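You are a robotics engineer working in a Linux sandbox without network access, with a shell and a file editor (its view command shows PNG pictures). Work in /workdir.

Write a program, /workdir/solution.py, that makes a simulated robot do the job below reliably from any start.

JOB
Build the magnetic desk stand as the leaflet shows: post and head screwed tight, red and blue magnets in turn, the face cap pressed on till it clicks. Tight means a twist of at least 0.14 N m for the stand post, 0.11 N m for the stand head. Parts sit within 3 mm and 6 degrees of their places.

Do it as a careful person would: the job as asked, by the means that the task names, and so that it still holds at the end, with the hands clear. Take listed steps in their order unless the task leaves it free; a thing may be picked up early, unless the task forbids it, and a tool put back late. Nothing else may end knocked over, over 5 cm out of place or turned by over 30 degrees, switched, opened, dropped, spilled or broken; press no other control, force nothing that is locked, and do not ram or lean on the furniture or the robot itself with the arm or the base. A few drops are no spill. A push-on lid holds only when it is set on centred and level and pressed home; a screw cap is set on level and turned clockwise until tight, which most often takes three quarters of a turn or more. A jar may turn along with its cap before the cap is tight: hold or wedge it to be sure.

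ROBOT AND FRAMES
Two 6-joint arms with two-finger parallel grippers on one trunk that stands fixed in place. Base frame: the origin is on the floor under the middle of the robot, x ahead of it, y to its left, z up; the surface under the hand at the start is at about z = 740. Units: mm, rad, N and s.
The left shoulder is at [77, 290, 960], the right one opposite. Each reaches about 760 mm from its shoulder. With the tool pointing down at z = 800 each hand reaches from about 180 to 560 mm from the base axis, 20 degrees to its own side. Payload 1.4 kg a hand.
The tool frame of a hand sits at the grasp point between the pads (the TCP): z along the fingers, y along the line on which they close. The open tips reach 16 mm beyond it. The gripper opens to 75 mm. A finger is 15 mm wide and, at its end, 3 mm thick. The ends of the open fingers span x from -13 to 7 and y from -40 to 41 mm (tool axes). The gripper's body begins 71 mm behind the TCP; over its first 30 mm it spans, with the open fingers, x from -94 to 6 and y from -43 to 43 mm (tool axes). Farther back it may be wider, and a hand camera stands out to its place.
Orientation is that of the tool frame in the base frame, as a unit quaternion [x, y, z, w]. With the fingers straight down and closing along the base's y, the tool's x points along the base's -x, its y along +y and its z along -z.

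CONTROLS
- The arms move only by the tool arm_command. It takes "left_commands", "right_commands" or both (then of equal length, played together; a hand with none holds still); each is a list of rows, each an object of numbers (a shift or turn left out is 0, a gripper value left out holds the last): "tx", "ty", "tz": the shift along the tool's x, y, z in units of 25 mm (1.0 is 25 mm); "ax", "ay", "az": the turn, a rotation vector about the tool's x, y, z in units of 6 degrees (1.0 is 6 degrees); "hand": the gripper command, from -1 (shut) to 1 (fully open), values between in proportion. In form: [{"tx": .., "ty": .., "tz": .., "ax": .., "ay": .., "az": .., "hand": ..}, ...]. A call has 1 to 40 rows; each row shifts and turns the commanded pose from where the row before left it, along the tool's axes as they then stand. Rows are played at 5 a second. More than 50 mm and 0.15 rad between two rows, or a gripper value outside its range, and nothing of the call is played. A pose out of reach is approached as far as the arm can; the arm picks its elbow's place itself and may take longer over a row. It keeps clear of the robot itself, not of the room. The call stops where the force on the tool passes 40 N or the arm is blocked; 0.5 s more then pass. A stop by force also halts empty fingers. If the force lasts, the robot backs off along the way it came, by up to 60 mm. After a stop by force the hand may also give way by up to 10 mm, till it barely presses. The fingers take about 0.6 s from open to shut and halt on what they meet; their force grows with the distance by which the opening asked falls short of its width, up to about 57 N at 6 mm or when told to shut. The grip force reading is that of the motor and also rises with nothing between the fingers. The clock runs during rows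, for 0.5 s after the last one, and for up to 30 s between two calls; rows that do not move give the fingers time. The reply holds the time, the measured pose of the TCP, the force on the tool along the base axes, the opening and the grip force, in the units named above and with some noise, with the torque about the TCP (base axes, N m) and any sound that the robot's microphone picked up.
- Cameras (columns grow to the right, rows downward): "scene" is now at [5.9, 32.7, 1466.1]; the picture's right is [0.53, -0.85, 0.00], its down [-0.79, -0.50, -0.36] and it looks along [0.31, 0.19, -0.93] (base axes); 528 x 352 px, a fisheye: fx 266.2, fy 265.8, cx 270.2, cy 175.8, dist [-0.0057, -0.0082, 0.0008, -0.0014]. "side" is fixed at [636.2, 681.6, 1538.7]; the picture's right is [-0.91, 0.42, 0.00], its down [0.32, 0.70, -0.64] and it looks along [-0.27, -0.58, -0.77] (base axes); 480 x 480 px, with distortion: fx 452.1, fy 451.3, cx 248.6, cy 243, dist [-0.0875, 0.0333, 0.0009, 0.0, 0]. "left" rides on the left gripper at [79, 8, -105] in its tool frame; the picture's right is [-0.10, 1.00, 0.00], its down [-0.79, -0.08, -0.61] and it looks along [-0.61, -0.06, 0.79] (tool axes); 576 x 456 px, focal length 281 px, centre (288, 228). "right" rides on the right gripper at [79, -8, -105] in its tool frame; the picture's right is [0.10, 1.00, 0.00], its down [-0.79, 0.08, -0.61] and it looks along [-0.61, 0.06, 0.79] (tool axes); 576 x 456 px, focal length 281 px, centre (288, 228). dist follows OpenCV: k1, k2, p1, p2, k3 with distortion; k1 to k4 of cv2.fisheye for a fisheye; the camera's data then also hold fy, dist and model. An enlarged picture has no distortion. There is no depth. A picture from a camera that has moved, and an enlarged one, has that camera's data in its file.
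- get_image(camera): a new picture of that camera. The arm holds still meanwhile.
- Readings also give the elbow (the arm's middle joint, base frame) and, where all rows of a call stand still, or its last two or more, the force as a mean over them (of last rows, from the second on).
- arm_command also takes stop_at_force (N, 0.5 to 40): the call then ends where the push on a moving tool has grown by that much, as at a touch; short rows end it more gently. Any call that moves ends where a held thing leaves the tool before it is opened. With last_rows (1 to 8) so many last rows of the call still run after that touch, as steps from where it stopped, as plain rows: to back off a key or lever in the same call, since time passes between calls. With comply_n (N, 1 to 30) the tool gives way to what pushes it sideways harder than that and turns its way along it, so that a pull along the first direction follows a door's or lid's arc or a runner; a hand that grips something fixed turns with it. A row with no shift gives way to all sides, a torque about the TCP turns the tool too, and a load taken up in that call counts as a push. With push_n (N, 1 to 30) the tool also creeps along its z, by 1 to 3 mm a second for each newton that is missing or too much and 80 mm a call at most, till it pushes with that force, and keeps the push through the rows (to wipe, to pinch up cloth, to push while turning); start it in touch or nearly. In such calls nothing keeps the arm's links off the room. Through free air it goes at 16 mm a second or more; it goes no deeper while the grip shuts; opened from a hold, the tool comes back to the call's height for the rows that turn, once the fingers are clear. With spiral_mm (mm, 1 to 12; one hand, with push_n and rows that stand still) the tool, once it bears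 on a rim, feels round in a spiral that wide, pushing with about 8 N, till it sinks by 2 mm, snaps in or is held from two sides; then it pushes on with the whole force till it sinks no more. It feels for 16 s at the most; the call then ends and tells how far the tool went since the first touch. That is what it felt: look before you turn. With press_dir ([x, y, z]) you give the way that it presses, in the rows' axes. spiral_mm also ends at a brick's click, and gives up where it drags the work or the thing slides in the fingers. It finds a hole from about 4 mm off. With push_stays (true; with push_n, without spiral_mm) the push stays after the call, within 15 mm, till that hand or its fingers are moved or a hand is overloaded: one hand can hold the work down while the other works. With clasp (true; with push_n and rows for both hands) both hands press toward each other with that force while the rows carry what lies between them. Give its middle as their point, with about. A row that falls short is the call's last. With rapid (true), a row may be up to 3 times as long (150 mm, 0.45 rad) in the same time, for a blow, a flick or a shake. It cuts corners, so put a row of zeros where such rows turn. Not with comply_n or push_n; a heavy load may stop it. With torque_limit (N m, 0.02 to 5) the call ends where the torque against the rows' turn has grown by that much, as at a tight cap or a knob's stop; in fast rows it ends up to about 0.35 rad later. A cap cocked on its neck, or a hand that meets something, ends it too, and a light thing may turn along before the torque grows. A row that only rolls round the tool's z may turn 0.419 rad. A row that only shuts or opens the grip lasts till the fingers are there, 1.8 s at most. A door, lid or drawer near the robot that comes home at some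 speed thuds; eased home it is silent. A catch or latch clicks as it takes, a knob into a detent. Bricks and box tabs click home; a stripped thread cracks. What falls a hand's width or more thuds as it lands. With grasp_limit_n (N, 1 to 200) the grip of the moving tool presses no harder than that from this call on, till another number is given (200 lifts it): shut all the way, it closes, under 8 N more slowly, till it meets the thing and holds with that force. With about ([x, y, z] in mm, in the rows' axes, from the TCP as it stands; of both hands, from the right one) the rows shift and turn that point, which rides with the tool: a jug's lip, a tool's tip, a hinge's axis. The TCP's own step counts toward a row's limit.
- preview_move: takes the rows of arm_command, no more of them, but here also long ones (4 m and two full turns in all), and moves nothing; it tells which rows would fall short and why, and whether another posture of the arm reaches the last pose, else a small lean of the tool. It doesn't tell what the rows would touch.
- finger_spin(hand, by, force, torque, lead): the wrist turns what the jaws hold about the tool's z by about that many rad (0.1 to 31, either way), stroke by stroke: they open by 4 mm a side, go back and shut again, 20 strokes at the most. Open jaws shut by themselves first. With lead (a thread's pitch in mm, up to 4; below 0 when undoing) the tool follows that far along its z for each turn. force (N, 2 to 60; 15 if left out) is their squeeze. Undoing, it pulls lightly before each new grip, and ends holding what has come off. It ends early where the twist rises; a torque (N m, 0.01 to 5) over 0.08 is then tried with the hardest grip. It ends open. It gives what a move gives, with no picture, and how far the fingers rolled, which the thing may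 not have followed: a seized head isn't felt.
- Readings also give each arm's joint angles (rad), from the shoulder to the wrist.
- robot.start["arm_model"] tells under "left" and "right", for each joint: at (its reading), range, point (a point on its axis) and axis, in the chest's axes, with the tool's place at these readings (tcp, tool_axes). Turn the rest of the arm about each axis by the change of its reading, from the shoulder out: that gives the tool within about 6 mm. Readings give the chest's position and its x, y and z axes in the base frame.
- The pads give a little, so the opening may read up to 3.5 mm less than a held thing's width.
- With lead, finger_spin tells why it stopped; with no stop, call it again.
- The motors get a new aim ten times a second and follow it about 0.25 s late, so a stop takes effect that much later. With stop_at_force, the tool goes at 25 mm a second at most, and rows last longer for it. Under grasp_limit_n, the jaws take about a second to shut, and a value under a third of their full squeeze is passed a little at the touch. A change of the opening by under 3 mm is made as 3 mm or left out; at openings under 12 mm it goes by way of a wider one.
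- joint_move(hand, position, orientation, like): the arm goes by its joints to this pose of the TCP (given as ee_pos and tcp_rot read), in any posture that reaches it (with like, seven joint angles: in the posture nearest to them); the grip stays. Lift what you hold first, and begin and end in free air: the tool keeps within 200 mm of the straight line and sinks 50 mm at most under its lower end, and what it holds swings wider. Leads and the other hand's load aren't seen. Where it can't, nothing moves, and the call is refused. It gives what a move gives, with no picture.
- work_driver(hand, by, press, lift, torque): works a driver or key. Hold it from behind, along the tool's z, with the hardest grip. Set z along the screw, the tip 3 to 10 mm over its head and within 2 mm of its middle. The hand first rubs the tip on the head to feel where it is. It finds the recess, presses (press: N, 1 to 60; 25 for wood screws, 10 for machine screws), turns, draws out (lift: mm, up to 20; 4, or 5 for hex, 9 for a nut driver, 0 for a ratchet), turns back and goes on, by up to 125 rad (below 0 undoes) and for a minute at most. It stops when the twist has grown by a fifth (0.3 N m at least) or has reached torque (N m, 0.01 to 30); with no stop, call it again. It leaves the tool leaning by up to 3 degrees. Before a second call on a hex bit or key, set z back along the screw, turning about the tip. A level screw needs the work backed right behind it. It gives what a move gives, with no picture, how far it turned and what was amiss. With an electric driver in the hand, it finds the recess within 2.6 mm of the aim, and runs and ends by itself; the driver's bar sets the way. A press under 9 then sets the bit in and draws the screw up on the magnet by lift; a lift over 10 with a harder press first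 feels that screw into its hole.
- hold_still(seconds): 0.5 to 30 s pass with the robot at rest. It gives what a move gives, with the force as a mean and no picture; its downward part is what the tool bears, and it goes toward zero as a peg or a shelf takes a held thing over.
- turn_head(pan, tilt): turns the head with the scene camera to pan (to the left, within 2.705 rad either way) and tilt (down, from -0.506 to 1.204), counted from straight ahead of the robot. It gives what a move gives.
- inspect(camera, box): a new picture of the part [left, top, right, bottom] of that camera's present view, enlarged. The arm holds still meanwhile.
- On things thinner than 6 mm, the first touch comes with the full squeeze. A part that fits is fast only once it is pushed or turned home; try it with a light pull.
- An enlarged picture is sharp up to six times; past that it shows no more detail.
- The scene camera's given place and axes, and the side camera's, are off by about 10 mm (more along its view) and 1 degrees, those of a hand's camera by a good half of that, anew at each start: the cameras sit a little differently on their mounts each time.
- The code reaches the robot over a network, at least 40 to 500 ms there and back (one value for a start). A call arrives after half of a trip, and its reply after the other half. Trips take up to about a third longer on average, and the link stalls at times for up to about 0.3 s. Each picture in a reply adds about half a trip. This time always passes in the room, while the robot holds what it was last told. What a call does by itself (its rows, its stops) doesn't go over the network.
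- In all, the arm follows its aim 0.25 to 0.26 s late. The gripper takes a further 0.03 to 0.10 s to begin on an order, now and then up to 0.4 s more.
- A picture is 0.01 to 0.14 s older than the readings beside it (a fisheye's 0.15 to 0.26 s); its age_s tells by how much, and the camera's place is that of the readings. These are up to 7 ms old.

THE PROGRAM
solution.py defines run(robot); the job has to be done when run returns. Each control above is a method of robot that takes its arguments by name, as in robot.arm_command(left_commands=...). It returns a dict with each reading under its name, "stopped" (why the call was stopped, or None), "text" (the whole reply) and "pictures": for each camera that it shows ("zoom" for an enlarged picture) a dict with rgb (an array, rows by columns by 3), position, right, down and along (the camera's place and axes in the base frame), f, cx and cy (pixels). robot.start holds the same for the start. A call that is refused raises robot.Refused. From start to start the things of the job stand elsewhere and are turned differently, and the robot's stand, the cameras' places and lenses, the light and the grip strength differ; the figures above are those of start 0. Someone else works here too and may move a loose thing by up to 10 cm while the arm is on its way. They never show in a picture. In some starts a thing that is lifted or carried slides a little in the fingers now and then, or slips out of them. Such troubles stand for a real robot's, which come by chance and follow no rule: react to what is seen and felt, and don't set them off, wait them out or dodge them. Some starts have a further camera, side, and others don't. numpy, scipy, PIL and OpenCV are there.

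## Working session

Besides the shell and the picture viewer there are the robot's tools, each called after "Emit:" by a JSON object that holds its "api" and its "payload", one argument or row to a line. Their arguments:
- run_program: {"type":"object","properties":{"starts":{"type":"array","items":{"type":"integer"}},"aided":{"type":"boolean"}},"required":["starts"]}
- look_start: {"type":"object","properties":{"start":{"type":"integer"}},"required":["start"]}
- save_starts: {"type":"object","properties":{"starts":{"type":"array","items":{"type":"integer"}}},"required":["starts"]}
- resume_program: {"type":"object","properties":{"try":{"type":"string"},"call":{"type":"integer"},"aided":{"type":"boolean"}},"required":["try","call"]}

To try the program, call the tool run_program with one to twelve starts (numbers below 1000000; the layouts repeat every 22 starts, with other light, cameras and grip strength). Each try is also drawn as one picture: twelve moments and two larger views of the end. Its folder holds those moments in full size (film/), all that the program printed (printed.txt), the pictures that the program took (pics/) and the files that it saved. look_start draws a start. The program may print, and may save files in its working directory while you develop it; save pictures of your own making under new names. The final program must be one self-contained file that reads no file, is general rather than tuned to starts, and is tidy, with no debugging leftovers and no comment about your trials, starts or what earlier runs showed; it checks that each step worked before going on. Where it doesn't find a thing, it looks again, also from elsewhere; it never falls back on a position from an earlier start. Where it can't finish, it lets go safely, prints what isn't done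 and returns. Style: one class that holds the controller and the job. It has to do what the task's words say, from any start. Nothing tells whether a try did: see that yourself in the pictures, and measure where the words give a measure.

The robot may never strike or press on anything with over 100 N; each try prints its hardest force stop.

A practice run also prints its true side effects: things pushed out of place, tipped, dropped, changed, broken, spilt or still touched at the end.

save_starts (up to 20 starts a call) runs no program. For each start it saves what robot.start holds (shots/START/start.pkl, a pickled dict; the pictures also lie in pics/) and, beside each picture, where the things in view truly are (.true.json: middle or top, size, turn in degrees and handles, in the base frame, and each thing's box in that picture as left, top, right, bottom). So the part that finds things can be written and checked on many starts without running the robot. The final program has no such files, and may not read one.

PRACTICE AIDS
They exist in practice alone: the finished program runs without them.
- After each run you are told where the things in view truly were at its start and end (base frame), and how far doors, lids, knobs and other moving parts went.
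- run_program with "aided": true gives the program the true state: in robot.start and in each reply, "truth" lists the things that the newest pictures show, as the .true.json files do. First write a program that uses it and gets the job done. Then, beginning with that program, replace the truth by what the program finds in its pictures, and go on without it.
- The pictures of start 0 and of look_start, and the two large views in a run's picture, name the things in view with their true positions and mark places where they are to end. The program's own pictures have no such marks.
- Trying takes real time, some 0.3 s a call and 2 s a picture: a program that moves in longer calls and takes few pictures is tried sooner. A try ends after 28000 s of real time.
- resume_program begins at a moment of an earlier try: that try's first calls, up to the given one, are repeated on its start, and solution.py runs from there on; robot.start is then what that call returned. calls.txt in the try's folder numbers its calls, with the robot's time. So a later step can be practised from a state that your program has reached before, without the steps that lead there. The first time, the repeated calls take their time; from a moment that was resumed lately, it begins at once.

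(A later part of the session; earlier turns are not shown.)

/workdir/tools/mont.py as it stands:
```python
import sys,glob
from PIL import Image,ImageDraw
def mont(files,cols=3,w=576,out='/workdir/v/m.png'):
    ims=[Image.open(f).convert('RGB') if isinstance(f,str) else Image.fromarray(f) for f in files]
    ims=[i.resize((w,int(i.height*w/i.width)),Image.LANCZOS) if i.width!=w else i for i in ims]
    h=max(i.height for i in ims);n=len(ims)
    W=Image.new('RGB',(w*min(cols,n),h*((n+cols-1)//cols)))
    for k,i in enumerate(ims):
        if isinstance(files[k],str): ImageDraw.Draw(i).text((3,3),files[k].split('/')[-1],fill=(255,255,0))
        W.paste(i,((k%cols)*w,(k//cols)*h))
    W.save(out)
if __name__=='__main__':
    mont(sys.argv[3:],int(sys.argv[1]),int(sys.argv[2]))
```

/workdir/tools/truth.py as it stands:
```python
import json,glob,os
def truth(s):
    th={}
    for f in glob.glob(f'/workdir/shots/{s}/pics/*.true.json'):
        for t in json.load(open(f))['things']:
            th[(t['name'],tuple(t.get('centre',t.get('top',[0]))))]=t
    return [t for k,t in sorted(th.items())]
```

```bash
cd /workdir && cat src/60_screw.py dev/base.py dev/t8.py dev/t11.py tools/plan.py
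```

```text
    # ------------------------------------------------------------ screwing and pressing

    def twist(self, hand, axis):
        """The torque (N m) against a clockwise turn about an upright axis."""
        lever = (self.tool(hand)[:3, 3] - axis) / 1000
        return self.now[hand + "_moment"][2] + np.cross(lever, self.now[hand + "_wrist_force"])[2]

    def swing(self, hand, T, axis, start, end, push=0):
        """Lead the tool about an upright axis from one angle to another, both counted from T."""
        turns = np.linspace(start, end, int(abs(end - start) / (0.07 if push else 0.12)) + 2)
        path = np.array([self.solve(hand, turned(T, rot_z(turn), axis)) for turn in turns])
        way = np.clip(np.gradient(path, axis=0) / (abs(turns[1] - turns[0]) + 1e-9) / 0.02, -1, 1)
        self.play(hand, [self.lead(hand, a, w) + self.pressing(hand, a, axis, -push * UP) for a, w in zip(path, way)], rest=1)

    def plan_strokes(self, hand, part, height):
        """How good a hand is for working on top of the stand, its pitch, and the yaws between which it can turn."""
        kind, place = part["kind"], frame(part["pose"][:3, 3])
        solids = self.obstacles(self.built())
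        middle = heading(place[:3, 3] - arm_base(hand))
        ways = []
        for degrees in range(10, 56, 5):
            def easy(yaw):
                T = place @ grip_pose(kind, yaw, degrees * DEG, height)
                a = self.solve(hand, T)
                return (self.within_reach(hand, a, 0.2) and a[2] > 0.9 and
                        clearance(moved_balls(T, arm_balls(hand, a, 75)), solids) > 15)

            first, last = (len(list(itertools.takewhile(easy, middle + side * np.arange(0, 51, 5) * DEG))) - 1
                           for side in (1, -1))
            worth = first + last - degrees / 2 + (hand in self.out) - 100 * (first + last < 8)
            ways.append((worth, hand, degrees * DEG, middle + 5 * DEG * first, middle - 5 * DEG * last))
        return max(ways)

    def see_screw(self, hand, part, guide):
        """Measure where a part that is being screwed stands; returns that, and how high it is on its guide."""
        points = np.r_[part_points(part["kind"], part["pose"]), part_points(guide["kind"], guide["pose"])]
        view = self.look(hand, points[np.abs(points[:, 2] - part["pose"][2, 3]) < 60], 8)
        below = self.see_stand(view, guide, 10, part)
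        expected = below @ inverse(guide["pose"]) @ part["pose"]
        poses = [expected @ frame(R=rot_z(a * DEG)) for a in range(0, 60 if part["kind"] == "head" else 1, 10)]
        seen, _, share = max((fit_shape(self.screened(view, part), SHAPES[part["kind"]], T,
                                        (T, spread(0.7, 0.7, 1.5, 0.5, 0.5, 10)), (9, 6, 4, 3, 2)) for T in poses),
                             key=lambda fit: fit[2])
        if share < 0.35:
            raise Trouble("the %s is not seen on the %s" % (part["kind"], guide["kind"]))
        height = offset(below, seen)[2]
        part["pose"] = frame(guide["pose"][:3, 3] + height * UP, rot_z(heading(seen[:3, 0])))
        return seen, height - SCREWS[part["kind"]].home

    def stroke(self, hand, part, T, axis, span, step, push, enough):
        """Turn the gripped part clockwise in steps, by span or till the last two twists read are enough.

        The hand presses down so that the loose foot does not turn along. Returns the turn and the twists."""
        axis = np.r_[axis[:2], T[2, 3] - 10]
        twists, turn, inside = [], 0.0, apply(inverse(T), axis)
        while turn < span - 1e-6 and not (len(twists) > 1 and np.mean(twists[-2:]) > enough):
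            start, turn = turn, min(turn + step, span)
            self.swing(hand, T, axis, -start, -turn, push)
            twists.append(self.twist(hand, axis))
            if twists[-1] > enough + 0.1:
                twists.append(twists[-1])
            if np.linalg.norm((apply(self.tool(hand), inside) - axis)[:2]) > 5 + 0.3 * push:
                break       # the stand has begun to roll away on its rim
        part["pose"] = part["pose"] @ frame(R=rot_z(-turn))
        self.play(hand, [self.slack(hand)], rest=1)
        return turn, twists

    def tighten(self, step):
        """Run a part down its thread in long strokes, then pull it tight in short ones that cannot tip the stand."""
        kind, (part,), (guide,), screw = step.kind, self.built(step.kind), self.built(step.guide), SCREWS[step.kind]
        worth, hand, pitch, first, last = max(self.plan_strokes(hand, part, screw.height) for hand in SIDE)
        if worth < -50:
            raise Trouble("no hand can turn the %s" % kind)

        def grip(pose, yaw):
            return frame(pose[:3, 3]) @ grip_pose(kind, yaw, pitch, screw.height)

        width, middle = min(GRIPS[kind].width + 24, 75), (first + last) / 2
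        over = part_balls(kind)[:, 2].max() - screw.height + 15
        self.travel(hand, self.above(hand, grip(part["pose"], middle), TIPS, over), width)
        seen, left = self.see_screw(hand, part, guide)
        self.glide(hand, grip(seen, middle), TIPS)
        yaw, idle, snug, margin = middle, [0.06] * 3, False, 0.09
        for _ in range(int(6 * 2 * math.pi / (first - last)) + 10):
            start = middle + 15 * DEG if snug else first
            self.swing(hand, grip(seen, start), seen[:3, 3], yaw - start, 0)
            seen, left = self.see_screw(hand, part, guide)
            self.trim(hand, grip(seen, start), TIPS, 1.2, 3)
            self.set_jaws(hand, 0)
            if not -4.5 < self.opening(hand) - GRIPS[kind].width < 1.5:
                raise Trouble("the fingers did not close on the %s" % kind)
            friction = np.median(idle)      # the twist read while the thread runs free is the arm's own
            if snug:
                way = 36 * DEG, 3 * DEG, 22, friction + screw.twist + margin
            else:
                way = first - last, first - last if left > 1.0 else 12 * DEG, 11, friction + 0.06
            turn, twists = self.stroke(hand, part, grip(seen, start), seen[:3, 3], *way)
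            yaw = start - turn
            self.set_jaws(hand, width)
            reached = np.mean(twists[-2:])
            if snug and reached > way[-1]:
                break
            if snug and reached > friction + screw.twist:
                margin = max(margin - 0.02, 0.035)
            idle += [] if snug else twists
            snug = left < -0.1 or left < 2 and reached > friction + 0.05
        else:
            raise Trouble("the %s does not come tight" % kind)
        _, left = self.see_screw(hand, part, guide)
        self.glide(hand, shifted(self.tool(hand), over * UP), TIPS)
        if left > 2:
            raise Trouble("the %s has jammed on its thread" % kind)
        part["pose"][2, 3] = guide["pose"][2, 3] + screw.home

    def press(self, step):
        """Press the cap home with the shut fingertips, harder and harder till it clicks."""
        (part,), (guide,) = self.built(step.kind), self.built(step.guide)
        _, hand, pitch, first, last = max(self.plan_strokes(hand, part, CAP_TOP) for hand in SIDE)
        grip = grip_pose(step.kind, (first + last) / 2, pitch, CAP_TOP)
        self.travel(hand, self.above(hand, frame(part["pose"][:3, 3]) @ grip, TIPS, 25), 0)
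        view = self.look(hand, part_points(step.kind, part["pose"]), 25)
        T = frame(self.see_stand(view, guide, 7)[:3, 3] + step.height * UP) @ grip
        self.glide(hand, shifted(T, 8 * UP), TIPS)
        self.trim(hand, T, TIPS, 0.8)
        self.sink(hand, self.height_over(hand, T, TIPS) + 2)
        a = self.angles(hand)
        for push in (7, 12, 17, 22, 26, 30):
            if not self.clicked:
                self.play(hand, [self.lead(hand, a, SHOULDER) + self.pressing(hand, a, apply(T, TIPS), -push * UP)], rest=3)
        self.play(hand, [self.slack(hand)], rest=1)
        self.glide(hand, shifted(T, 30 * UP), TIPS)
        if not self.clicked:
            part["built"] = False
            raise Trouble("the cap does not click")

import pickle,time,os,sys
np.set_printoptions(precision=2,suppress=True,linewidth=200)
KIND={'stand foot':'foot','ballast weight':'ballast','foot cover':'cover','trim ring':'ring','stand post':'post','stand head':'head','red magnet':'red','blue magnet':'blue','face cap':'cap'}
LOG=open('log.txt','w')
def say(*a):
    LOG.write(' '.join(('%.2f'%x if isinstance(x,float) else str(x)) for x in a)+'\n');LOG.flush()
VIEWS=[];_fit=fit_shape;_make=make_view
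os.makedirs('v',exist_ok=True)
def retire(v):
    if 'rgb' not in v:return
    im=v['rgb'].copy()
    for i,((n,T,s,px,_),col) in enumerate(zip(v['fits'].values(),[(255,0,255),(255,255,0),(0,255,255),(255,128,0)]*20)):
        for p in px: cv2.circle(im,tuple(np.round(p*16).astype(int)),10,col,-1,cv2.LINE_AA,4)
        cv2.putText(im,'%s %.2f'%(n,s),(5,30+16*i),0,.5,col)
    cv2.imwrite('v/%03d.jpg'%v['n'],im[...,::-1])
    pickle.dump({**{k:x for k,x in v.items() if k not in('lab','edges','maps','rgb')},'png':cv2.imencode('.png',v['rgb'])[1]},open('v/%03d.pkl'%v['n'],'wb'))
    for k in('lab','edges','maps','rgb','screens'):v.pop(k,None)
def make_view(p,pose):
    v=_make(p,pose);v['n']=len(VIEWS);v['fits']={};VIEWS.append(v)
    for o in VIEWS[:-3]:retire(o)
    return v
def name_of(shape):
    return next((k for k,s in SHAPES.items() if s is shape),'stand' if 'pieces' in shape else 'other')
def fit_shape(view,shape,T,prior,*a,**k):
    r=_fit(view,shape,T,prior,*a,**k);n=name_of(shape)
    if 'fits' in view:
        key=(n,tuple(np.round(prior[0][:2,3]/25)) if n in('red','ballast') else 0)
        if r[2]>view['fits'].get(key,(0,0,-1))[2]:view['fits'][key]=(n,r[0],r[2],seen_edges(view,shape,r[0],7)[1],list(view['screens']))
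    return r
WR=[]
def dump(j):
    pickle.dump(WR,open('wr.pkl','wb'))
    for v in VIEWS:retire(v)
class Spy:
    def __init__(s,r):s.r=r;s.start=r.start;s.Refused=r.Refused;s.n=0
    def __getattr__(s,k):
        f=getattr(s.r,k)
        def g(**kw):
            s.n+=1;r=f(**kw);s.last=r
            t=[l for l in r['text'].split('\n') if any(w in l.lower() for w in('sound','click','thud','crack','heard','short','stopped'))]
            if t or r.get('stopped'):say('  !call',s.n,k,r.get('stopped'),t)
            return r
        return g
STATE=('aim','lag','errors','sightings','lens','out','held','parts','foot','pallet','bench')
def save(j,tag):
    pickle.dump({'call':j.robot.n,**{k:v for k,v in j.__dict__.items() if k not in('robot','now')}},open('state_%s.pkl'%tag,'wb'));say('STATE',tag,'call',j.robot.n)
def load(j,path):
    j.__dict__.update(pickle.load(open(path,'rb')))
def begin(robot,run=None,tag=None):
    global AIDED
    AIDED='truth' in robot.start;robot=Spy(robot)
    if run is None:return DeskStandJob(robot)
    import glob
    j=DeskStandJob.__new__(DeskStandJob);j.robot=robot;load(j,glob.glob('/workdir/runs/%s*/state_%s.pkl'%(run,tag))[0]);robot.n=j.__dict__.pop('call',29)
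    j.now=robot.hold_still(seconds=0.5)
    if not hasattr(j,'optics'):j.optics={h:(281.,np.array([576.,456.])) for h in SIDE}
    return j
def true_of(j,kind):
    return [(t['centre'],t['yaw'],t['tilt']) for t in j.robot.last.get('truth',[]) if KIND.get(t['name'])==kind]
def from_truth(j,s):
    sys.path.insert(0,'/workdir/tools');from truth import truth
    for t in truth(s%22):
        c=np.array(t['centre'])
        if t['name']=='desk stand pallet':j.pallet=frame((c[0],c[1],MAT))
        if t['name'] in KIND:
            k=KIND[t['name']];yaw=t['yaw']*DEG+(math.pi/2 if k in('ballast','foot') else 0)
            j.parts.append(dict(kind=k,pose=frame((c[0],c[1],t['foot_top_z'][0]),rot_z(yaw)),built=k=='foot'))
    j.foot=next(p for p in j.parts if p['kind']=='foot')
    box=lambda lo,hi:hull(apply(j.pallet,corners(lo,hi)))
    j.bench=[box((-210,-900,-300),(700,900,-12)),box((-150,-350,-12),(150,350,0)),hull(apply(j.pallet,[(x,y,z) for y in(-300,370) for x,z in((175,-12),(320,230),(450,230),(450,-12))]))]
def trace(cls,name,after):
    f=getattr(cls,name)
    def g(self,*a,**k):
        n=self.robot.n;r=f(self,*a,**k)
        try:after(self,r,self.robot.n-n,*a,**k)
        except Exception as e:say('trace',name,repr(e))
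        return r
    setattr(cls,name,g)
def off(A,B):
    e=offset(A,B);return np.r_[e[:3],e[3:]/DEG]
def woff(A,B):
    return np.r_[B[:3,3]-A[:3,3],rot_log(B[:3,:3]@A[:3,:3].T)/DEG]
def fits():
    v=VIEWS[-1];return 'v%d '%v['n']+' '.join('%s %.2f'%(f[0],f[2]) for f in v['fits'].values())
J=DeskStandJob
trace(J,'trim',lambda j,r,n,h,T,pt,*a,**k:say('   trim',n,r,apply(j.tool(h),pt)-apply(T,pt)) if VERB>1 or not r else 0)
trace(J,'see_part',lambda j,r,n,h,p,d,o=():say(' see',fits(),p['pose'][:3,3],'tilt',tilt_of(p['pose'])/DEG) if VERB else 0)
trace(J,'watch',lambda j,r,n,h,g,s,d,**k:say(' watch',fits(),'guide',woff(g['pose']@s,r)[:3],'held',woff(r,j.tool(h)@j.held['grasp']),'grasp',j.held['grasp'][:3,3]) if VERB else 0)
trace(J,'pick',lambda j,r,n,w:say('PICK',w.part['kind'],w.hand,'cost',float(w.cost),'pitch',round(w.pitch/DEG),'lean',round(w.lean/DEG),'at',w.pose[:3,3].round(),'calls',n,'open',j.opening(w.hand),'grasp',w.part['grasp'][:3,3],'#',j.robot.n))
trace(J,'calibrate',lambda j,r,n,h:n and say('CAL',h,len(j.sightings[h]),'res',np.abs([off(k,j.tool(h,a)@rel) for a,rel,k,W in j.sightings[h]]).max(0),'off',j.errors[h][5:11]/DEG,'lens',j.lens[h][:3,3]))
VERB=2
trace(J,'steer',lambda j,r,n,h,goal,free=ALL_JOINTS,*a,**k:say('   steer miss',(j.angles(h)-goal)*free/DEG,'at',goal,'#',j.robot.n) if not k.get('touching') and np.abs((j.angles(h)-goal)*free).max()>1.8*DEG else 0)
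VERB=1
trace(J,'play',lambda j,r,n,h,*a,**k:WR.append((h,j.aim[h].copy(),j.angles(h),j.now[h+'_wrist_force'],j.now[h+'_moment'],j.held and j.held['kind'])))
trace(J,'sits',lambda j,r,n,h,p,g,s,w=2:say('SITS',r,p['kind'],fits(),off(g['pose']@s,p['pose']),'foot',j.foot['pose'][:2,3],heading(j.foot['pose'][:3,0])/DEG,true_of(j,'foot')))
def _st(j,r,n,h,p,T,ax,span,step,push,enough):
    aim,a,f=WR[-2][1:4];e=woff(turned(T,rot_z(-r[0]),ax),j.tool(h,a));j.robot.get_image(camera=h) if AIDED else 0
    say(' stroke %d'%(r[0]/DEG),'p%d'%push,' '.join('%d'%(100*t) for t in r[1]),'/%d'%(100*enough),'F',f,'e',e.round(1),'left %.1f'%(p['pose'][2,3]-j.built({'post':'foot','head':'post'}[p['kind']])[0]['pose'][2,3]-SCREWS[p['kind']].home),true_of(j,p['kind']),true_of(j,'foot'),'#',j.robot.n)
trace(J,'stroke',_st)
trace(J,'wiggle',lambda j,r,n,h,T,p,d:say('  wiggle',n,j.held['kind'],'sank %.1f of %.1f'%(forward(h,WR[-n-1][2])[2,3]-forward(h,WR[-1][2])[2,3],d),j.now[h+'_wrist_force']))
trace(J,'press',lambda j,r,n,s:say('PRESSED',n,[w[3] for w in WR[-5:-2]],fits()))
trace(J,'see_screw',lambda j,r,n,h,p,g:say(' screw',fits(),'left',r[1]) if VERB>1 else 0)
trace(J,'plan_strokes',lambda j,r,n,h,p,z:say('strokes',r[0],r[1],np.array(r[2:])/DEG))
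_lg=J.let_go
def let_go(j,h,*a):
    p=j.held;say(' release',p['kind'],'z %.1f'%((j.tool(h)@p['grasp'])[2,3]-MAT),j.now[h+'_wrist_force']);_lg(j,h,*a)
J.let_go=let_go
AIDED=False
trace(J,'take_stock',lambda j,r,n,v:say('STOCK v%d'%v['n'],' '.join('%s%s%s'%(p['kind'],tuple(int(x) for x in p['pose'][:2,3]),'t%d'%(tilt_of(p['pose'])/DEG) if tilt_of(p['pose'])>.1 else '') for p in j.loose()).replace(', ',','),'#',j.robot.n))
trace(J,'set_down',lambda j,r,n,h,p:say('SETDOWN',h,p[:3,3],'#',j.robot.n))
class Trouble(RuntimeError):
    def __init__(s,m):super().__init__(m);say('TROUBLE',m,fits() if VIEWS else '')
START=int(os.getcwd().split('start')[-1])
trace(J,'build',lambda j,r,n,i:say('BUILT',i,STEPS[i].kind,'#',j.robot.n))
trace(J,'calibrate',lambda j,r,n,h:h=='left' and save(j,'cal'))
def run(robot):
    j=begin(robot)
    try:j.run();say('END',j.robot.n)
    finally:dump(j);say('lag',j.lag['left']/DEG,j.lag['right']/DEG,'kick',j.kick['left'].ravel()/DEG)
_stroke=J.stroke;_swing=J.swing;CNT=[0];TIP=[]
def stroke(j,h,p,T,ax,span,step,push,enough):
    TIP.clear()
    if push==11 and p['kind']=='head':
        CNT[0]+=1;push=(11,16,21)[CNT[0]%3];step=min(step,span/5+1e-4)
    r=_stroke(j,h,p,T,ax,span,step,push,enough)
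    if p['kind']=='head':say('   tip',' '.join('%d,%d'%tuple(t) for t in TIP))
    return r
def swing(j,h,T,ax,s,e,push=0):
    _swing(j,h,T,ax,s,e,push)
    if push:
        r=(j.tool(h)[:3,3]-(*ax[:2],MAT))/1000;M=j.now[h+'_moment']+np.cross(r,j.now[h+'_wrist_force'])
        TIP.append((100*rot_z(-heading(ax-arm_base(h)))@np.cross(UP,M))[:2])
J.stroke=stroke;J.swing=swing
import sys,time;sys.path.insert(0,'/workdir/tools')
from vis import *
exec(compile(''.join(open(f).read() for f in sorted(glob.glob('/workdir/src/[3-8]*.py'))),'ctrl','exec'))
KIND={'stand foot':'foot','ballast weight':'ballast','foot cover':'cover','trim ring':'ring','stand post':'post','stand head':'head','red magnet':'red','blue magnet':'blue','face cap':'cap'}
class R:pass
def job(n):
    r=R();r.start=pickle.load(open('shots/%d/start.pkl'%n,'rb'));j=DeskStandJob(r);j.out={'left'}
    for t in truth(n):
        c=np.array(t['centre'])
        if 'pallet' in t['name']:j.pallet=frame((c[0],c[1],MAT))
        if t['name'] in KIND:
            k=KIND[t['name']];yaw=t['yaw']*DEG+(math.pi/2 if k in('ballast','foot') else 0)
            T=frame((c[0],c[1],t['foot_top_z'][0]),rot_z(yaw))
            if 5<t['tilt']<175:T=shifted(resting(k,rot_z(yaw)@rot_y(90*DEG if t['tilt']>80 else 0)),(c[0],c[1],TABLE if k in COLOURS or k=='head' else MAT))
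            j.parts.append(dict(kind=k,pose=T,built=k=='foot'))
    j.foot=next(p for p in j.parts if p['kind']=='foot')
    boxes=(((-210,-900,-300),(700,900,-12)),((-150,-350,-12),(150,350,0)))
    j.bench=[hull(apply(j.pallet,corners(*b))) for b in boxes]+[prism(4,MAT,MAT+11,*apply(j.pallet,p)[:2]) for p in PEGS]
    j.leaflet=apply(j.pallet@frame((215,30,-12)),LEAFLET_BULK);j.bench.append(hull(j.leaflet))
    return j
if __name__=='__main__':
  for n in map(int,sys.argv[1:]):
    j=job(n);out=[];t0=time.time()
    for step in STEPS:
        g,seat=j.seat_for(step)
        ws=[j.plan(p,g['pose']@seat) for p in j.loose(step.kind)]
        if not ws:out.append(step.kind+' MISSING');continue
        w=min(ws,key=lambda w:w.cost);p=w.part
        out.append('%s %s'%(step.kind[:3],'%s%d c%.0f'%(w.hand[0],round(w.pitch/DEG),w.cost) if w.hand else 'INF')+(str((p['pose'][:2,3]-j.foot['pose'][:2,3]).astype(int)) if w.cost>30 else ''))
        if w.hand:j.out={w.hand}
        p['built']=True;p['pose']=g['pose']@seat
        if step.kind in SCREWS:
            p['pose']=shifted(p['pose'],-5.7*UP)
            if step.kind=='head':p['pose']=p['pose']@frame(R=rot_z(n*17*DEG))
            out.append('/'.join('%d:%d'%(round(x[0]/DEG),round((x[1]-x[2])/DEG)) for x in [j.plan_strokes(h,p,SCREWS[step.kind].height)[-3:] for h in SIDE]))
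    print(n,j.foot['pose'][:2,3].astype(int),'%.0fs'%(time.time()-t0),' | '.join(out),flush=True)
```

```bash
cd /workdir && cat tools/lg.sh tools/wg.py tools/vis.py; python3 tools/wg.py 035
```

```text
#!/bin/bash
# usage: lg.sh run_start [grep pattern]
cut -c1-${W:-200} /workdir/runs/$1/log.txt | sed 's/\.0\([],]\)/\1/g; s/  */ /g' | grep -E "${2:-.}"
import sys,re,glob
for d in sorted(glob.glob('runs/%s_*/log.txt'%sys.argv[1])):
    print('==',d.split('/')[1]);out=''
    for l in open(d):
        if l.startswith('PICK'):
            w=l.split();out='%s %s p%s:'%(w[1],w[2][0],w[6]);n=0
        elif l.startswith(' watch'):
            v=[float(x) for x in re.search(r'held \[([^\]]*)\]',l).group(1).split()];n+=1
            if n>2:out+=' (%.1f %.1f|%.1f)'%tuple(v[:3])
        elif 'wiggle' in l:
            w=l.split();out+=' W%s:%s/%.0fN'%(w[1],w[4],float(w[-1].strip(']')))
        elif l.startswith('SITS') or l.startswith('TROUBLE'):
            bad=not l.startswith('SITS True')
            if bad or 'W' in out or len(sys.argv)>2:print(' ',out[:230],l[:50].strip() if bad else '')
            out=''
import sys,pickle,glob,os
sys.path.insert(0,'/workdir/tools')
for f in sorted(glob.glob('/workdir/src/[0-2]*.py')): exec(compile(open(f).read(),f,'exec'))
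from mont import mont
from truth import truth
np.set_printoptions(precision=2,suppress=True,linewidth=200)
def campose(c): 
    U,_,V=np.linalg.svd(np.array([c['right'],c['down'],c['along']]).T);return frame(c['position'],U@V)
def draw(view,items,scale=1,crop=None):
    im=cv2.resize(view['rgb'],None,fx=scale,fy=scale,interpolation=cv2.INTER_CUBIC).copy()
    for (shape,T),col in zip(items,[(255,0,255),(255,255,0),(0,255,255),(255,128,0)]*5):
        _,px,_=seen_edges(view,shape,T,7)
        for p in px: cv2.circle(im,tuple(np.round(((p+.5)*scale-.5)*16).astype(int)),10,col,-1,cv2.LINE_AA,4)
    return im
def load_views(run,idx):
    V=pickle.load(open(glob.glob(f'/workdir/runs/{run}*/views.pkl')[0],'rb'));out=[]
    for i in idx:
        o=V[i];v=make_view(dict(rgb=o['rgb'],f=o['f'],cx=o['centre'][0]+.5,cy=o['centre'][1]+.5),o['pose']);out.append({**o,**v})
    return out
def last_fit(v,kind):
    f=[f for f in v['fits'].values() if f[0]==kind][-1];v['screens']=f[4];return f[1]

def load_view(run,i):
    o=pickle.load(open(f'/workdir/runs/{run}/v/{i:03d}.pkl','rb'));rgb=cv2.imdecode(o['png'],1)
    return {**o,**make_view(dict(rgb=rgb,f=o['f'],cx=o['centre'][0]+.5,cy=o['centre'][1]+.5),o['pose'])}
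== 035_start10
  cover l p10: (-0.7 0.6|29.0) W2:19.7/-0N (-0.9 -0.0|9.4) 
  ring l p0: (-0.7 0.7|14.0) W5:12.6/0N (-0.8 -0.2|0.8) 
   TROUBLE the stand is not seen v94 stand 0.32
  blue l p-15: (0.1 0.2|2.8) W8:1.0/5N (1.8 -0.6|7.5) (-0.5 0.6|3.4) W8:0.5/5N (3.0 -0.2|7.8) (-1.1 0.1|3.8) W8:0.8/4N TROUBLE the blue does not go in v133 red 0.86 stan
  cap r p20: (-0.9 0.2|2.0) W1:3.2/4N (0.5 0.9|-0.9) 
== 035_start14
  cover l p10: (-1.0 0.2|27.0) W4:18.9/-1N (0.0 -0.2|7.9) 
  ring l p10: (-0.7 0.6|15.7) W1:10.6/-0N (-0.6 -0.4|4.9) 
  red r p10: (-0.2 0.2|3.9) W1:3.5/2N (-0.6 -0.3|0.9) 
  blue r p15: (-0.2 0.4|2.8) W8:0.4/8N (0.4 -0.0|9.4) (-0.8 0.1|3.0) W8:0.5/4N (0.4 -0.6|7.6) (0.6 -0.6|3.3) W8:0.9/4N TROUBLE the blue does not go in v123 red 0.68 stan
  blue r p15: (-0.7 0.8|3.2) W1:1.8/4N (-0.5 0.3|1.9) 
   TROUBLE the blue cannot be taken v138 stand 0.59 h
   TROUBLE the blue cannot be taken v140 other 0.92 s
   TROUBLE the blue cannot be taken v142 other 0.92 s
   TROUBLE the blue cannot be taken v144 other 0.92 s
   TROUBLE the blue cannot be taken v146 other 0.92 s
   TROUBLE the blue cannot be taken v148 other 0.92 s
   TROUBLE the blue cannot be taken v150 other 0.92 s
   TROUBLE the blue cannot be taken v152 other 0.92 s
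   TROUBLE the blue cannot be taken v152 other 0.92 s
== 035_start2
  ballast l p10: (0.4 -0.8|2.3) W1:4.2/4N (1.0 -1.0|-1.7) 
  cover l p10: (-0.9 0.2|28.4) W2:19.6/-0N (-0.6 -0.4|9.3) 
  ring l p10: (-1.1 0.6|14.9) W2:15.1/2N (-0.9 0.5|0.2) 
   TROUBLE the head cannot be taken v71 head 0.82
   TROUBLE the head cannot be taken v74 head 0.82
   TROUBLE the head cannot be taken v77 head 0.83
   TROUBLE the head cannot be taken v80 head 0.82
   TROUBLE the head cannot be taken v83 head 0.82
   TROUBLE the head cannot be taken v86 head 0.82
   TROUBLE the head cannot be taken v89 head 0.83
   TROUBLE the head cannot be taken v92 head 0.82
   TROUBLE the head cannot be taken v92 head 0.82
== 035_start20
   TROUBLE the ballast is not where it was v24 ballas
  cover l p25: (-0.2 0.6|31.3) W2:24.4/-1N (-5.9 3.9|9.9) W1:8.0/6N (-5.1 3.4|2.1) W8:1.0/5N (3.6 -2.3|36.3) (-0.7 0.5|29.2) W1:15.3/-1N (-0.7 0.1|13.9) 
  ring l p25: (-0.9 0.4|11.7) W1:12.1/2N (-0.9 0.7|-0.2) 
  red l p45: (-0.3 -0.5|3.3) W1:3.7/2N (-0.7 0.9|0.3) 
  blue r p30: (0.4 -0.3|3.0) W1:3.0/5N (0.2 -0.3|0.5) 
  blue r p30: (-0.2 -0.3|4.1) W1:3.7/2N (-1.1 -0.8|0.9) 
  blue l p35: (0.9 -0.7|4.5) W1:4.3/4N (0.1 0.6|0.9) 
  cap r p30: (-0.5 0.5|1.6) W3:3.2/2N (1.1 0.8|-1.1) 
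== 035_start5
  cover l p10: (-0.3 0.4|33.7) W7:25.4/0N (-2.8 2.1|12.2) W1:10.3/0N (-2.7 2.2|1.9) W8:0.7/4N (3.0 -2.8|38.6) (-0.2 0.1|30.0) W2:18.2/0N (-0.1 -0.7|11.7) 
  ring l p10: (-1.0 0.1|16.0) W2:16.3/2N (0.3 -0.0|-0.5) 
   TROUBLE the red is not where it was v112 red 0.12
   TROUBLE the red is not where it was v115 red 0.12
   TROUBLE the red is not where it was v118 red 0.12
   TROUBLE the red is not where it was v121 red 0.18
   TROUBLE the red is not where it was v124 red 0.13
   TROUBLE the red is not where it was v127 red 0.12
   TROUBLE the red is not where it was v130 red 0.12
   TROUBLE the red is not where it was v133 red 0.15
   TROUBLE the red is not where it was v133 red 0.15
```

```bash
cd /workdir && W=210 tools/lg.sh 035_start10 'stroke |tip|BUILT|TROUBLE' | head -90
```

```text
BUILT 0 ballast # 100
BUILT 1 ballast # 131
BUILT 2 cover # 162
BUILT 3 ring # 205
 stroke 99 p11 5 /12 F [-1, 0.4, 10.8] e [-2.6 -1.1 -3.4 0. 0.7 0.3] left 4.8 [([380, 51, 850], 150, 0)] [([379, 51, 780], -91, 0)] # 246
 stroke 99 p11 5 /12 F [-0.2, -1.6, 10.7] e [-3. -1.7 -3.3 0.1 0.7 0.2] left 4.5 [([379, 52, 849], 51, 0)] [([379, 51, 780], -91, 0)] # 254
 stroke 99 p11 11 /12 F [-0.6, -2.7, 10.3] e [-2.9 -2.5 -3.2 -0. 0.8 0.2] left 4.2 [([379, 52, 849], -49, 0)] [([379, 52, 780], -92, 0)] # 262
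 stroke 99 p11 7 /12 F [-0.4, -0.9, 9.4] e [-2.8 -2.8 -3.3 0.1 0.7 0.4] left 3.8 [([379, 53, 849], -149, 0)] [([379, 53, 780], -93, 0)] # 271
 stroke 99 p11 9 /12 F [0, -2.9, 11.2] e [-2.9 -2.9 -3.2 0.1 0.6 0.1] left 3.5 [([379, 54, 848], 111, 0)] [([378, 54, 780], -94, 0)] # 280
 stroke 99 p11 7 /12 F [-0.4, -2.4, 10.3] e [-2.5 -3.2 -3.5 0.1 0.7 0.2] left 3.1 [([378, 55, 848], 11, 0)] [([378, 54, 780], -95, 0)] # 288
 stroke 99 p11 4 /12 F [-0.5, -1.7, 10.4] e [-2.5 -3.1 -3.6 0.2 0.7 0.3] left 2.7 [([378, 55, 848], -89, 0)] [([378, 55, 780], -95, 0)] # 296
 stroke 99 p11 8 /12 F [-0.3, -2.5, 10.3] e [-2.6 -1.8 -3.5 0.3 0.7 0.5] left 2.4 [([378, 56, 847], 171, 0)] [([378, 56, 780], -96, 0)] # 306
 stroke 99 p11 5 /12 F [-0.3, -2.2, 9.2] e [-2.6 -2.1 -3.5 0.3 0.8 0.4] left 2.0 [([378, 57, 847], 71, 0)] [([378, 57, 780], -97, 0)] # 314
 stroke 99 p11 11 /12 F [-0.4, -1.4, 10.7] e [-2.7 -2.6 -3.8 0.2 0.7 0.5] left 1.6 [([378, 58, 847], -28, 0)] [([377, 58, 780], -98, 0)] # 325
 stroke 36 p22 7 8 8 8 7 7 5 10 5 8 11 11 /29 F [1.2, -2.9, 18.9] e [-4.8 -1.5 -5.1 0.3 1.4 0.5] left 1.5 [([377, 59, 846], -63, 0)] [([377, 59, 780], -98, 0)] # 345
 stroke 36 p22 5 8 5 9 8 5 8 8 7 4 4 5 /29 F [1.3, -1.7, 18.9] e [-4.8 -0.4 -5.2 0.5 1.5 0.4] left 1.3 [([377, 60, 846], -98, 0)] [([377, 60, 780], -99, 0)] # 364
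 stroke 99 p11 6 /12 F [-0.1, -2, 9.4] e [-2.7 -2.1 -4.1 0.3 0.8 0.2] left 1.2 [([377, 61, 846], 162, 0)] [([377, 61, 780], -99, 0)] # 372
 stroke 99 p11 4 5 7 6 7 7 13 7 9 /12 F [-0.9, -1.2, 11.4] e [-3.1 -2.4 -3.6 0.3 0.8 0.2] left 0.3 [([377, 63, 846], 62, 0)] [([377, 63, 780], -101, 0)] # 388
 stroke 99 p11 8 3 7 8 4 5 9 7 6 /13 F [-0.6, -2.9, 9.9] e [-2.2 -2.2 -3.7 0.2 0.8 0.4] left 0.3 [([377, 64, 845], -38, 0)] [([377, 64, 780], -102, 0)] # 404
 stroke 99 p11 3 9 5 1 4 8 9 14 14 /13 F [1, 0.7, 5.5] e [-3.1 0.4 -4.3 0.9 0.9 0.9] left 0.2 [([377, 68, 845], -136, 0)] [([377, 68, 780], -108, 0)] # 420
 stroke 12 p22 21 25 31 33 /30 F [0.5, -3.3, 18.4] e [-3.4 -2.6 -5.7 0. 1.3 2. ] left -0.3 [([377, 69, 845], -146, 0)] [([377, 69, 780], -108, 0)] # 432
BUILT 4 post # 435
 stroke 100 p16 8 7 7 6 7 /12 F [-3, -0.9, 14.4] e [-3.6 0.4 -4.1 0.4 0.9 0.4] left 4.6 [([377, 73, 899], 177, 1)] [([375, 72, 781], -113, 1)] # 483
 tip -20,68 -32,79 24,91 62,58 68,75
 stroke 100 p21 7 7 8 8 9 /12 F [-1.6, -1.5, 19] e [-5.2 0.7 -4.4 1. 1.1 0.3] left 4.3 [([374, 77, 899], 78, 1)] [([371, 77, 781], -121, 1)] # 496
 tip -54,97 -38,91 12,107 17,88 48,79
 stroke 100 p11 8 4 7 5 5 /13 F [-2.1, -0.9, 11.2] e [-2.2 0.1 -1.4 0.3 0.7 0.3] left 4.0 [([371, 82, 899], -22, 2)] [([368, 81, 781], -129, 2)] # 509
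 tip -87,48 -38,86 10,84 16,63 50,67
 stroke 100 p16 9 11 4 11 9 /13 F [-1.2, 0.2, 15.8] e [-3.4 1.1 -1.3 0.7 0.7 0.5] left 3.8 [([366, 86, 898], -122, 2)] [([363, 85, 781], -137, 1)] # 523
 tip -97,63 -22,88 9,94 36,72 57,46
 stroke 100 p21 4 9 8 8 8 /13 F [-1.8, -1.4, 19.5] e [-4.8 0.2 -1.6 0.7 0.9 0.3] left 3.1 [([362, 89, 898], 138, 2)] [([359, 89, 781], -146, 1)] # 539
 tip -111,91 -65,103 8,104 45,88 54,77
 stroke 100 p11 8 6 11 6 7 /13 F [-1.3, -1.2, 10.8] e [-3.2 1.5 -2.4 0.8 0.8 0.5] left 2.8 [([358, 95, 898], 39, 2)] [([354, 94, 782], -156, 2)] # 552
 tip -76,68 -25,66 6,59 30,66 36,58
 stroke 100 p16 9 7 8 6 7 /13 F [-1.8, -1.5, 15.6] e [-4.4 0.6 -2.4 0.7 1.1 0.5] left 2.7 [([352, 100, 898], -61, 2)] [([348, 99, 782], -167, 2)] # 565
 tip -99,57 -41,59 -16,91 16,77 42,75
 stroke 100 p21 7 11 4 8 10 /13 F [-2.6, -1.6, 20.2] e [-5.1 1. -1.8 0.8 1.1 0.4] left 2.2 [([345, 104, 897], -161, 2)] [([342, 104, 781], -177, 2)] # 580
 tip -99,67 -78,84 7,110 50,85 57,85
 stroke 100 p11 10 6 5 5 7 /13 F [-0.9, -1, 11.1] e [-3.2 0.3 -1.3 0.6 0.9 0.6] left 1.8 [([341, 109, 897], 100, 2)] [([337, 108, 781], 174, 2)] # 595
 tip -87,55 -53,63 0,59 31,59 28,56
 stroke 100 p16 7 3 7 5 7 /13 F [-2.7, -1, 15.2] e [-3.9 0. -1.2 0.4 0.9 0.6] left 1.7 [([336, 113, 897], 0, 2)] [([332, 112, 781], 165, 2)] # 608
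 tip -80,68 -20,81 6,69 10,78 60,70
 stroke 100 p21 12 7 10 11 10 /13 F [-1.7, -0.1, 20.9] e [-4.4 1.7 -0.6 0.8 1. 0.5] left 1.4 [([330, 118, 896], -99, 2)] [([327, 117, 781], 156, 2)] # 623
 tip -97,84 -70,97 -17,112 30,95 56,65
 stroke 100 p11 7 8 8 7 10 10 5 4 7 /13 F [-1.4, 0.2, 11.7] e [-2.2 1.5 0.4 0.6 0.7 0.6] left 0.8 [([326, 123, 896], 162, 2)] [([322, 122, 782], 145, 2)] # 641
 tip -76,61 -62,57 -61,93 -31,87 -8,83 17,79 26,58 43,58 53,39
 stroke 100 p16 7 7 6 9 10 9 10 6 1 /13 F [-1, -0.1, 15.5] e [-3.7 3.3 -1.3 1. 1. 0.5] left 0.6 [([320, 128, 896], 63, 2)] [([316, 127, 782], 134, 2)] # 659
 tip -112,63 -84,77 -45,76 -42,86 -20,81 12,60 38,87 40,69 47,54
 stroke 100 p21 8 6 8 8 3 4 8 8 7 /13 F [-2.3, -1.3, 19.9] e [-5.6 2.6 -0.9 0.9 1.1 0.5] left 0.5 [([313, 134, 896], -37, 2)] [([310, 133, 781], 122, 2)] # 679
 tip -101,91 -85,91 -80,98 -12,105 34,81 30,98 40,80 47,83 55,84
 stroke 100 p11 8 6 9 6 11 8 8 5 6 /13 F [-1.3, -0.2, 11.6] e [-3.6 1.9 -0.1 0.6 0.8 0.3] left 0.0 [([308, 139, 895], -136, 2)] [([304, 138, 782], 111, 2)] # 697
 tip -88,39 -54,67 -65,76 -15,56 1,69 8,62 17,67 40,48 41,50
 stroke 100 p16 6 7 10 6 6 10 8 8 11 /13 F [-1, 2.1, 11.7] e [-3.2 8. 0. 2.1 0.6 1.1] left -0.2 [([303, 152, 895], 125, 2)] [([300, 154, 782], 87, 2)] # 715
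 tip -92,49 -75,81 -60,91 -12,79 5,80 -4,89 42,63 63,18 68,11
TROUBLE the stand is not seen v94 stand 0.32
 stroke 24 p21 20 19 /12 F [-2.9, -2.4, 17] e [-5.5 0.1 -2.6 -0. 1.2 1.5] left -0.7 [([296, 157, 894], 103, 0)] [([296, 157, 780], 82, 0)] # 742
 tip -37,71 25,103
 stroke 9 p22 17 24 28 /26 F [2, -1, 17.7] e [-1.6 -1.3 -2.6 -0.6 1.3 2.3] left -0.6 [([295, 157, 894], 97, 0)] [([295, 157, 780], 82, 0)] # 753
 tip -45,-43 -57,-31 -54,-12
BUILT 5 head # 756
BUILT 6 red # 782
BUILT 7 red # 810
BUILT 8 red # 841
BUILT 9 blue # 876
TROUBLE the blue does not go in v133 red 0.86 stand 0.71 head 0.82
BUILT 10 blue # 986
BUILT 11 blue # 1017
BUILT 12 cap # 1067
```

```bash
cd /workdir && for s in 5 14 20; do echo == $s; W=400 tools/lg.sh 035_start$s 'stroke|tip|BUILT [45]' | sed -n '/BUILT 4/,$p' | sed 's/ e \[/ e[/; s/left.*\] \[(/ (/' | cut -c1-130 | awk 'NR<=13 || /p22/' ; done
```

```text
== 5
BUILT 4 post # 437
strokes 16.00 left [ 10. 16.95 -83.05]
strokes 5.00 right [30. 94.19 -5.81]
 stroke 100 p16 2 4 5 7 7 /12 F [-2.6, -0.5, 15.6] e[-2.4 -2.5 -1.4 0.3 0.1 0.1]  ([422, 64, 780], -95, 0)] # 486
 tip -72,85 -18,74 16,74 13,62 70,60
 stroke 100 p21 7 4 4 7 7 /12 F [-3.6, -0.4, 18.3] e[-2.6 -2.6 -2.7 0. 0.4 0.2]  ([422, 64, 780], -96, 0)] # 498
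 tip -61,73 -41,58 12,46 37,61 87,67
 stroke 100 p11 4 6 5 5 7 /12 F [-2, -1.1, 11.4] e[-1.9 -2.2 -1.1 -0.3 0.4 0.2]  ([422, 65, 780], -96, 0)] # 511
 tip -65,44 -69,53 -12,49 7,54 26,52
 stroke 100 p16 6 5 9 7 8 /12 F [-2.2, -0.2, 14.5] e[-2.5 -3.1 -2.1 0.1 0.1 0.3]  ([422, 65, 780], -96, 0)] # 523
 tip -78,54 -20,69 21,62 30,64 77,42
 stroke 100 p21 6 5 5 8 5 /12 F [-2.5, -0.9, 19.7] e[-2.6 -1.8 -2.7 0.4 0.3 0.1]  ([422, 65, 780], -97, 0)] # 535
 tip -65,82 -26,64 3,47 25,60 73,64
 stroke 33 p22 19 18 18 21 20 25 24 25 25 24 36 36 /25 F [-1.3, -1.9, 21] e[-3.7 -0.7 -4.4 0.6 0.9 2. ]  ([420, 73, 780], -105, 0)
== 14
BUILT 4 post # 415
strokes 12.50 left [ 15. 13.06 -86.94]
strokes 13.50 right [ 15. 89.02 -10.98]
 stroke 100 p16 5 4 6 5 5 /12 F [-0.2, -0.2, 16.8] e[-1.9 -0.9 -1.7 -0.5 0.4 0.8]  ([430, 9, 780], -97, 0)] # 467
 tip -130,36 -51,-54 23,-43 -3,-37 -54,-31
 stroke 100 p21 4 6 3 4 7 /11 F [0.3, 0.3, 20.9] e[-3.2 -0.8 -4.6 -0.6 0.8 0.8]  ([430, 9, 780], -97, 0)] # 479
 tip -89,-58 -25,-58 32,-52 15,-44 -70,-37
 stroke 100 p11 7 6 4 5 6 /11 F [-0.8, -1.1, 9.4] e[-1.4 -1.2 -2.7 -0.5 0.4 0.4]  ([430, 9, 780], -97, 0)] # 491
 tip -58,0 -90,-64 39,-50 10,-34 -18,-13
 stroke 100 p16 8 4 5 6 9 /11 F [-0.1, -0.2, 15.8] e[-1.5 -1.3 -1.7 -0.6 0.4 0.9]  ([430, 8, 780], -97, 0)] # 503
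 tip -70,-3 -44,-64 30,-36 -31,-51 -53,-33
 stroke 100 p21 3 5 6 8 4 /12 F [-1.2, 0.5, 18.8] e[-3. -0.7 -6.6 -0.5 1.4 0.3]  ([430, 8, 780], -97, 0)] # 519
 tip -81,19 -69,-52 11,-54 -5,-60 -23,-34
 stroke 36 p22 5 5 4 3 8 6 9 11 14 17 17 18 /25 F [-1.3, 0.9, 21.7] e[-2.3 -1.3 -3.8 -1. 0.5 1.6]  ([429, 4, 780], -97, 0)] # 682
 stroke 12 p22 18 20 24 22 /23 F [0.4, 0.8, 17.7] e[-3.8 -0.6 -2.7 -0.6 -0.2 1.8]  ([429, 4, 780], -97, 0)] # 695
== 20
BUILT 4 post # 471
strokes 0.00 left [ 40. 15.86 -79.14]
strokes -2.00 right [ 40. 77.52 -12.48]
 stroke 94 p16 8 6 7 7 8 /12 F [-1.7, 0.4, 16.4] e[-1.7 2.9 -5.5 0.9 1.3 1.2]  ([527, -3, 780], -93, 0)] # 529
 tip 30,-32 21,-37 12,-37 -33,-25 -33,-5
 stroke 94 p21 6 7 6 6 10 /12 F [-0.5, 0.1, 20.6] e[-3.3 3.3 -8.5 1. 1.6 1.5]  ([527, -3, 780], -93, 0)] # 541
 tip 21,-30 5,-52 47,-64 -34,-43 -65,-17
 stroke 94 p11 5 8 3 8 6 /12 F [-0.9, 1.3, 10.2] e[-2.1 1.6 -5.3 0.3 0.9 1.1]  ([527, -3, 780], -93, 0)] # 553
 tip -70,-42 0,-52 16,-47 -8,-37 -26,-34
 stroke 94 p16 7 7 4 7 9 /12 F [-1.5, 0.3, 15.2] e[-3.5 2.3 -8.4 1. 1.5 1.4]  ([527, -3, 780], -93, 0)] # 565
 tip -21,-64 -39,-51 -37,-65 -33,-20 -43,-13
 stroke 94 p21 9 9 8 7 9 /13 F [-0.8, 1, 19.2] e[-2.3 2.1 -9.2 1.2 1.1 0.8]  ([527, -3, 780], -93, 0)] # 578
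 tip -6,-32 -41,-20 15,-23 -39,-30 -3,-30
 stroke 27 p22 25 27 24 22 25 25 26 27 36 /27 F [-1.9, -0.7, 21.4] e[ -7.1 0.6 -11.9 1.6 1.3 0.6]  ([526, -5, 780], -96, 0)] # 738
```

```bash
cd /workdir && ls runs/035_start10 | head -20; ls runs | tail -12; du -sh runs; df -h . | tail -1
```

```text
calls.txt
film
film.png
log.txt
pics
printed.txt
solution.py
state_cal.pkl
v
wr.pkl
032_start3
033_start2
034_start0
034_start10
034_start12
034_start2
034_start6
035_start10
035_start14
035_start2
035_start20
035_start5
1.4G	runs
/dev/vda        252G  2.9G   79G   4% /
```

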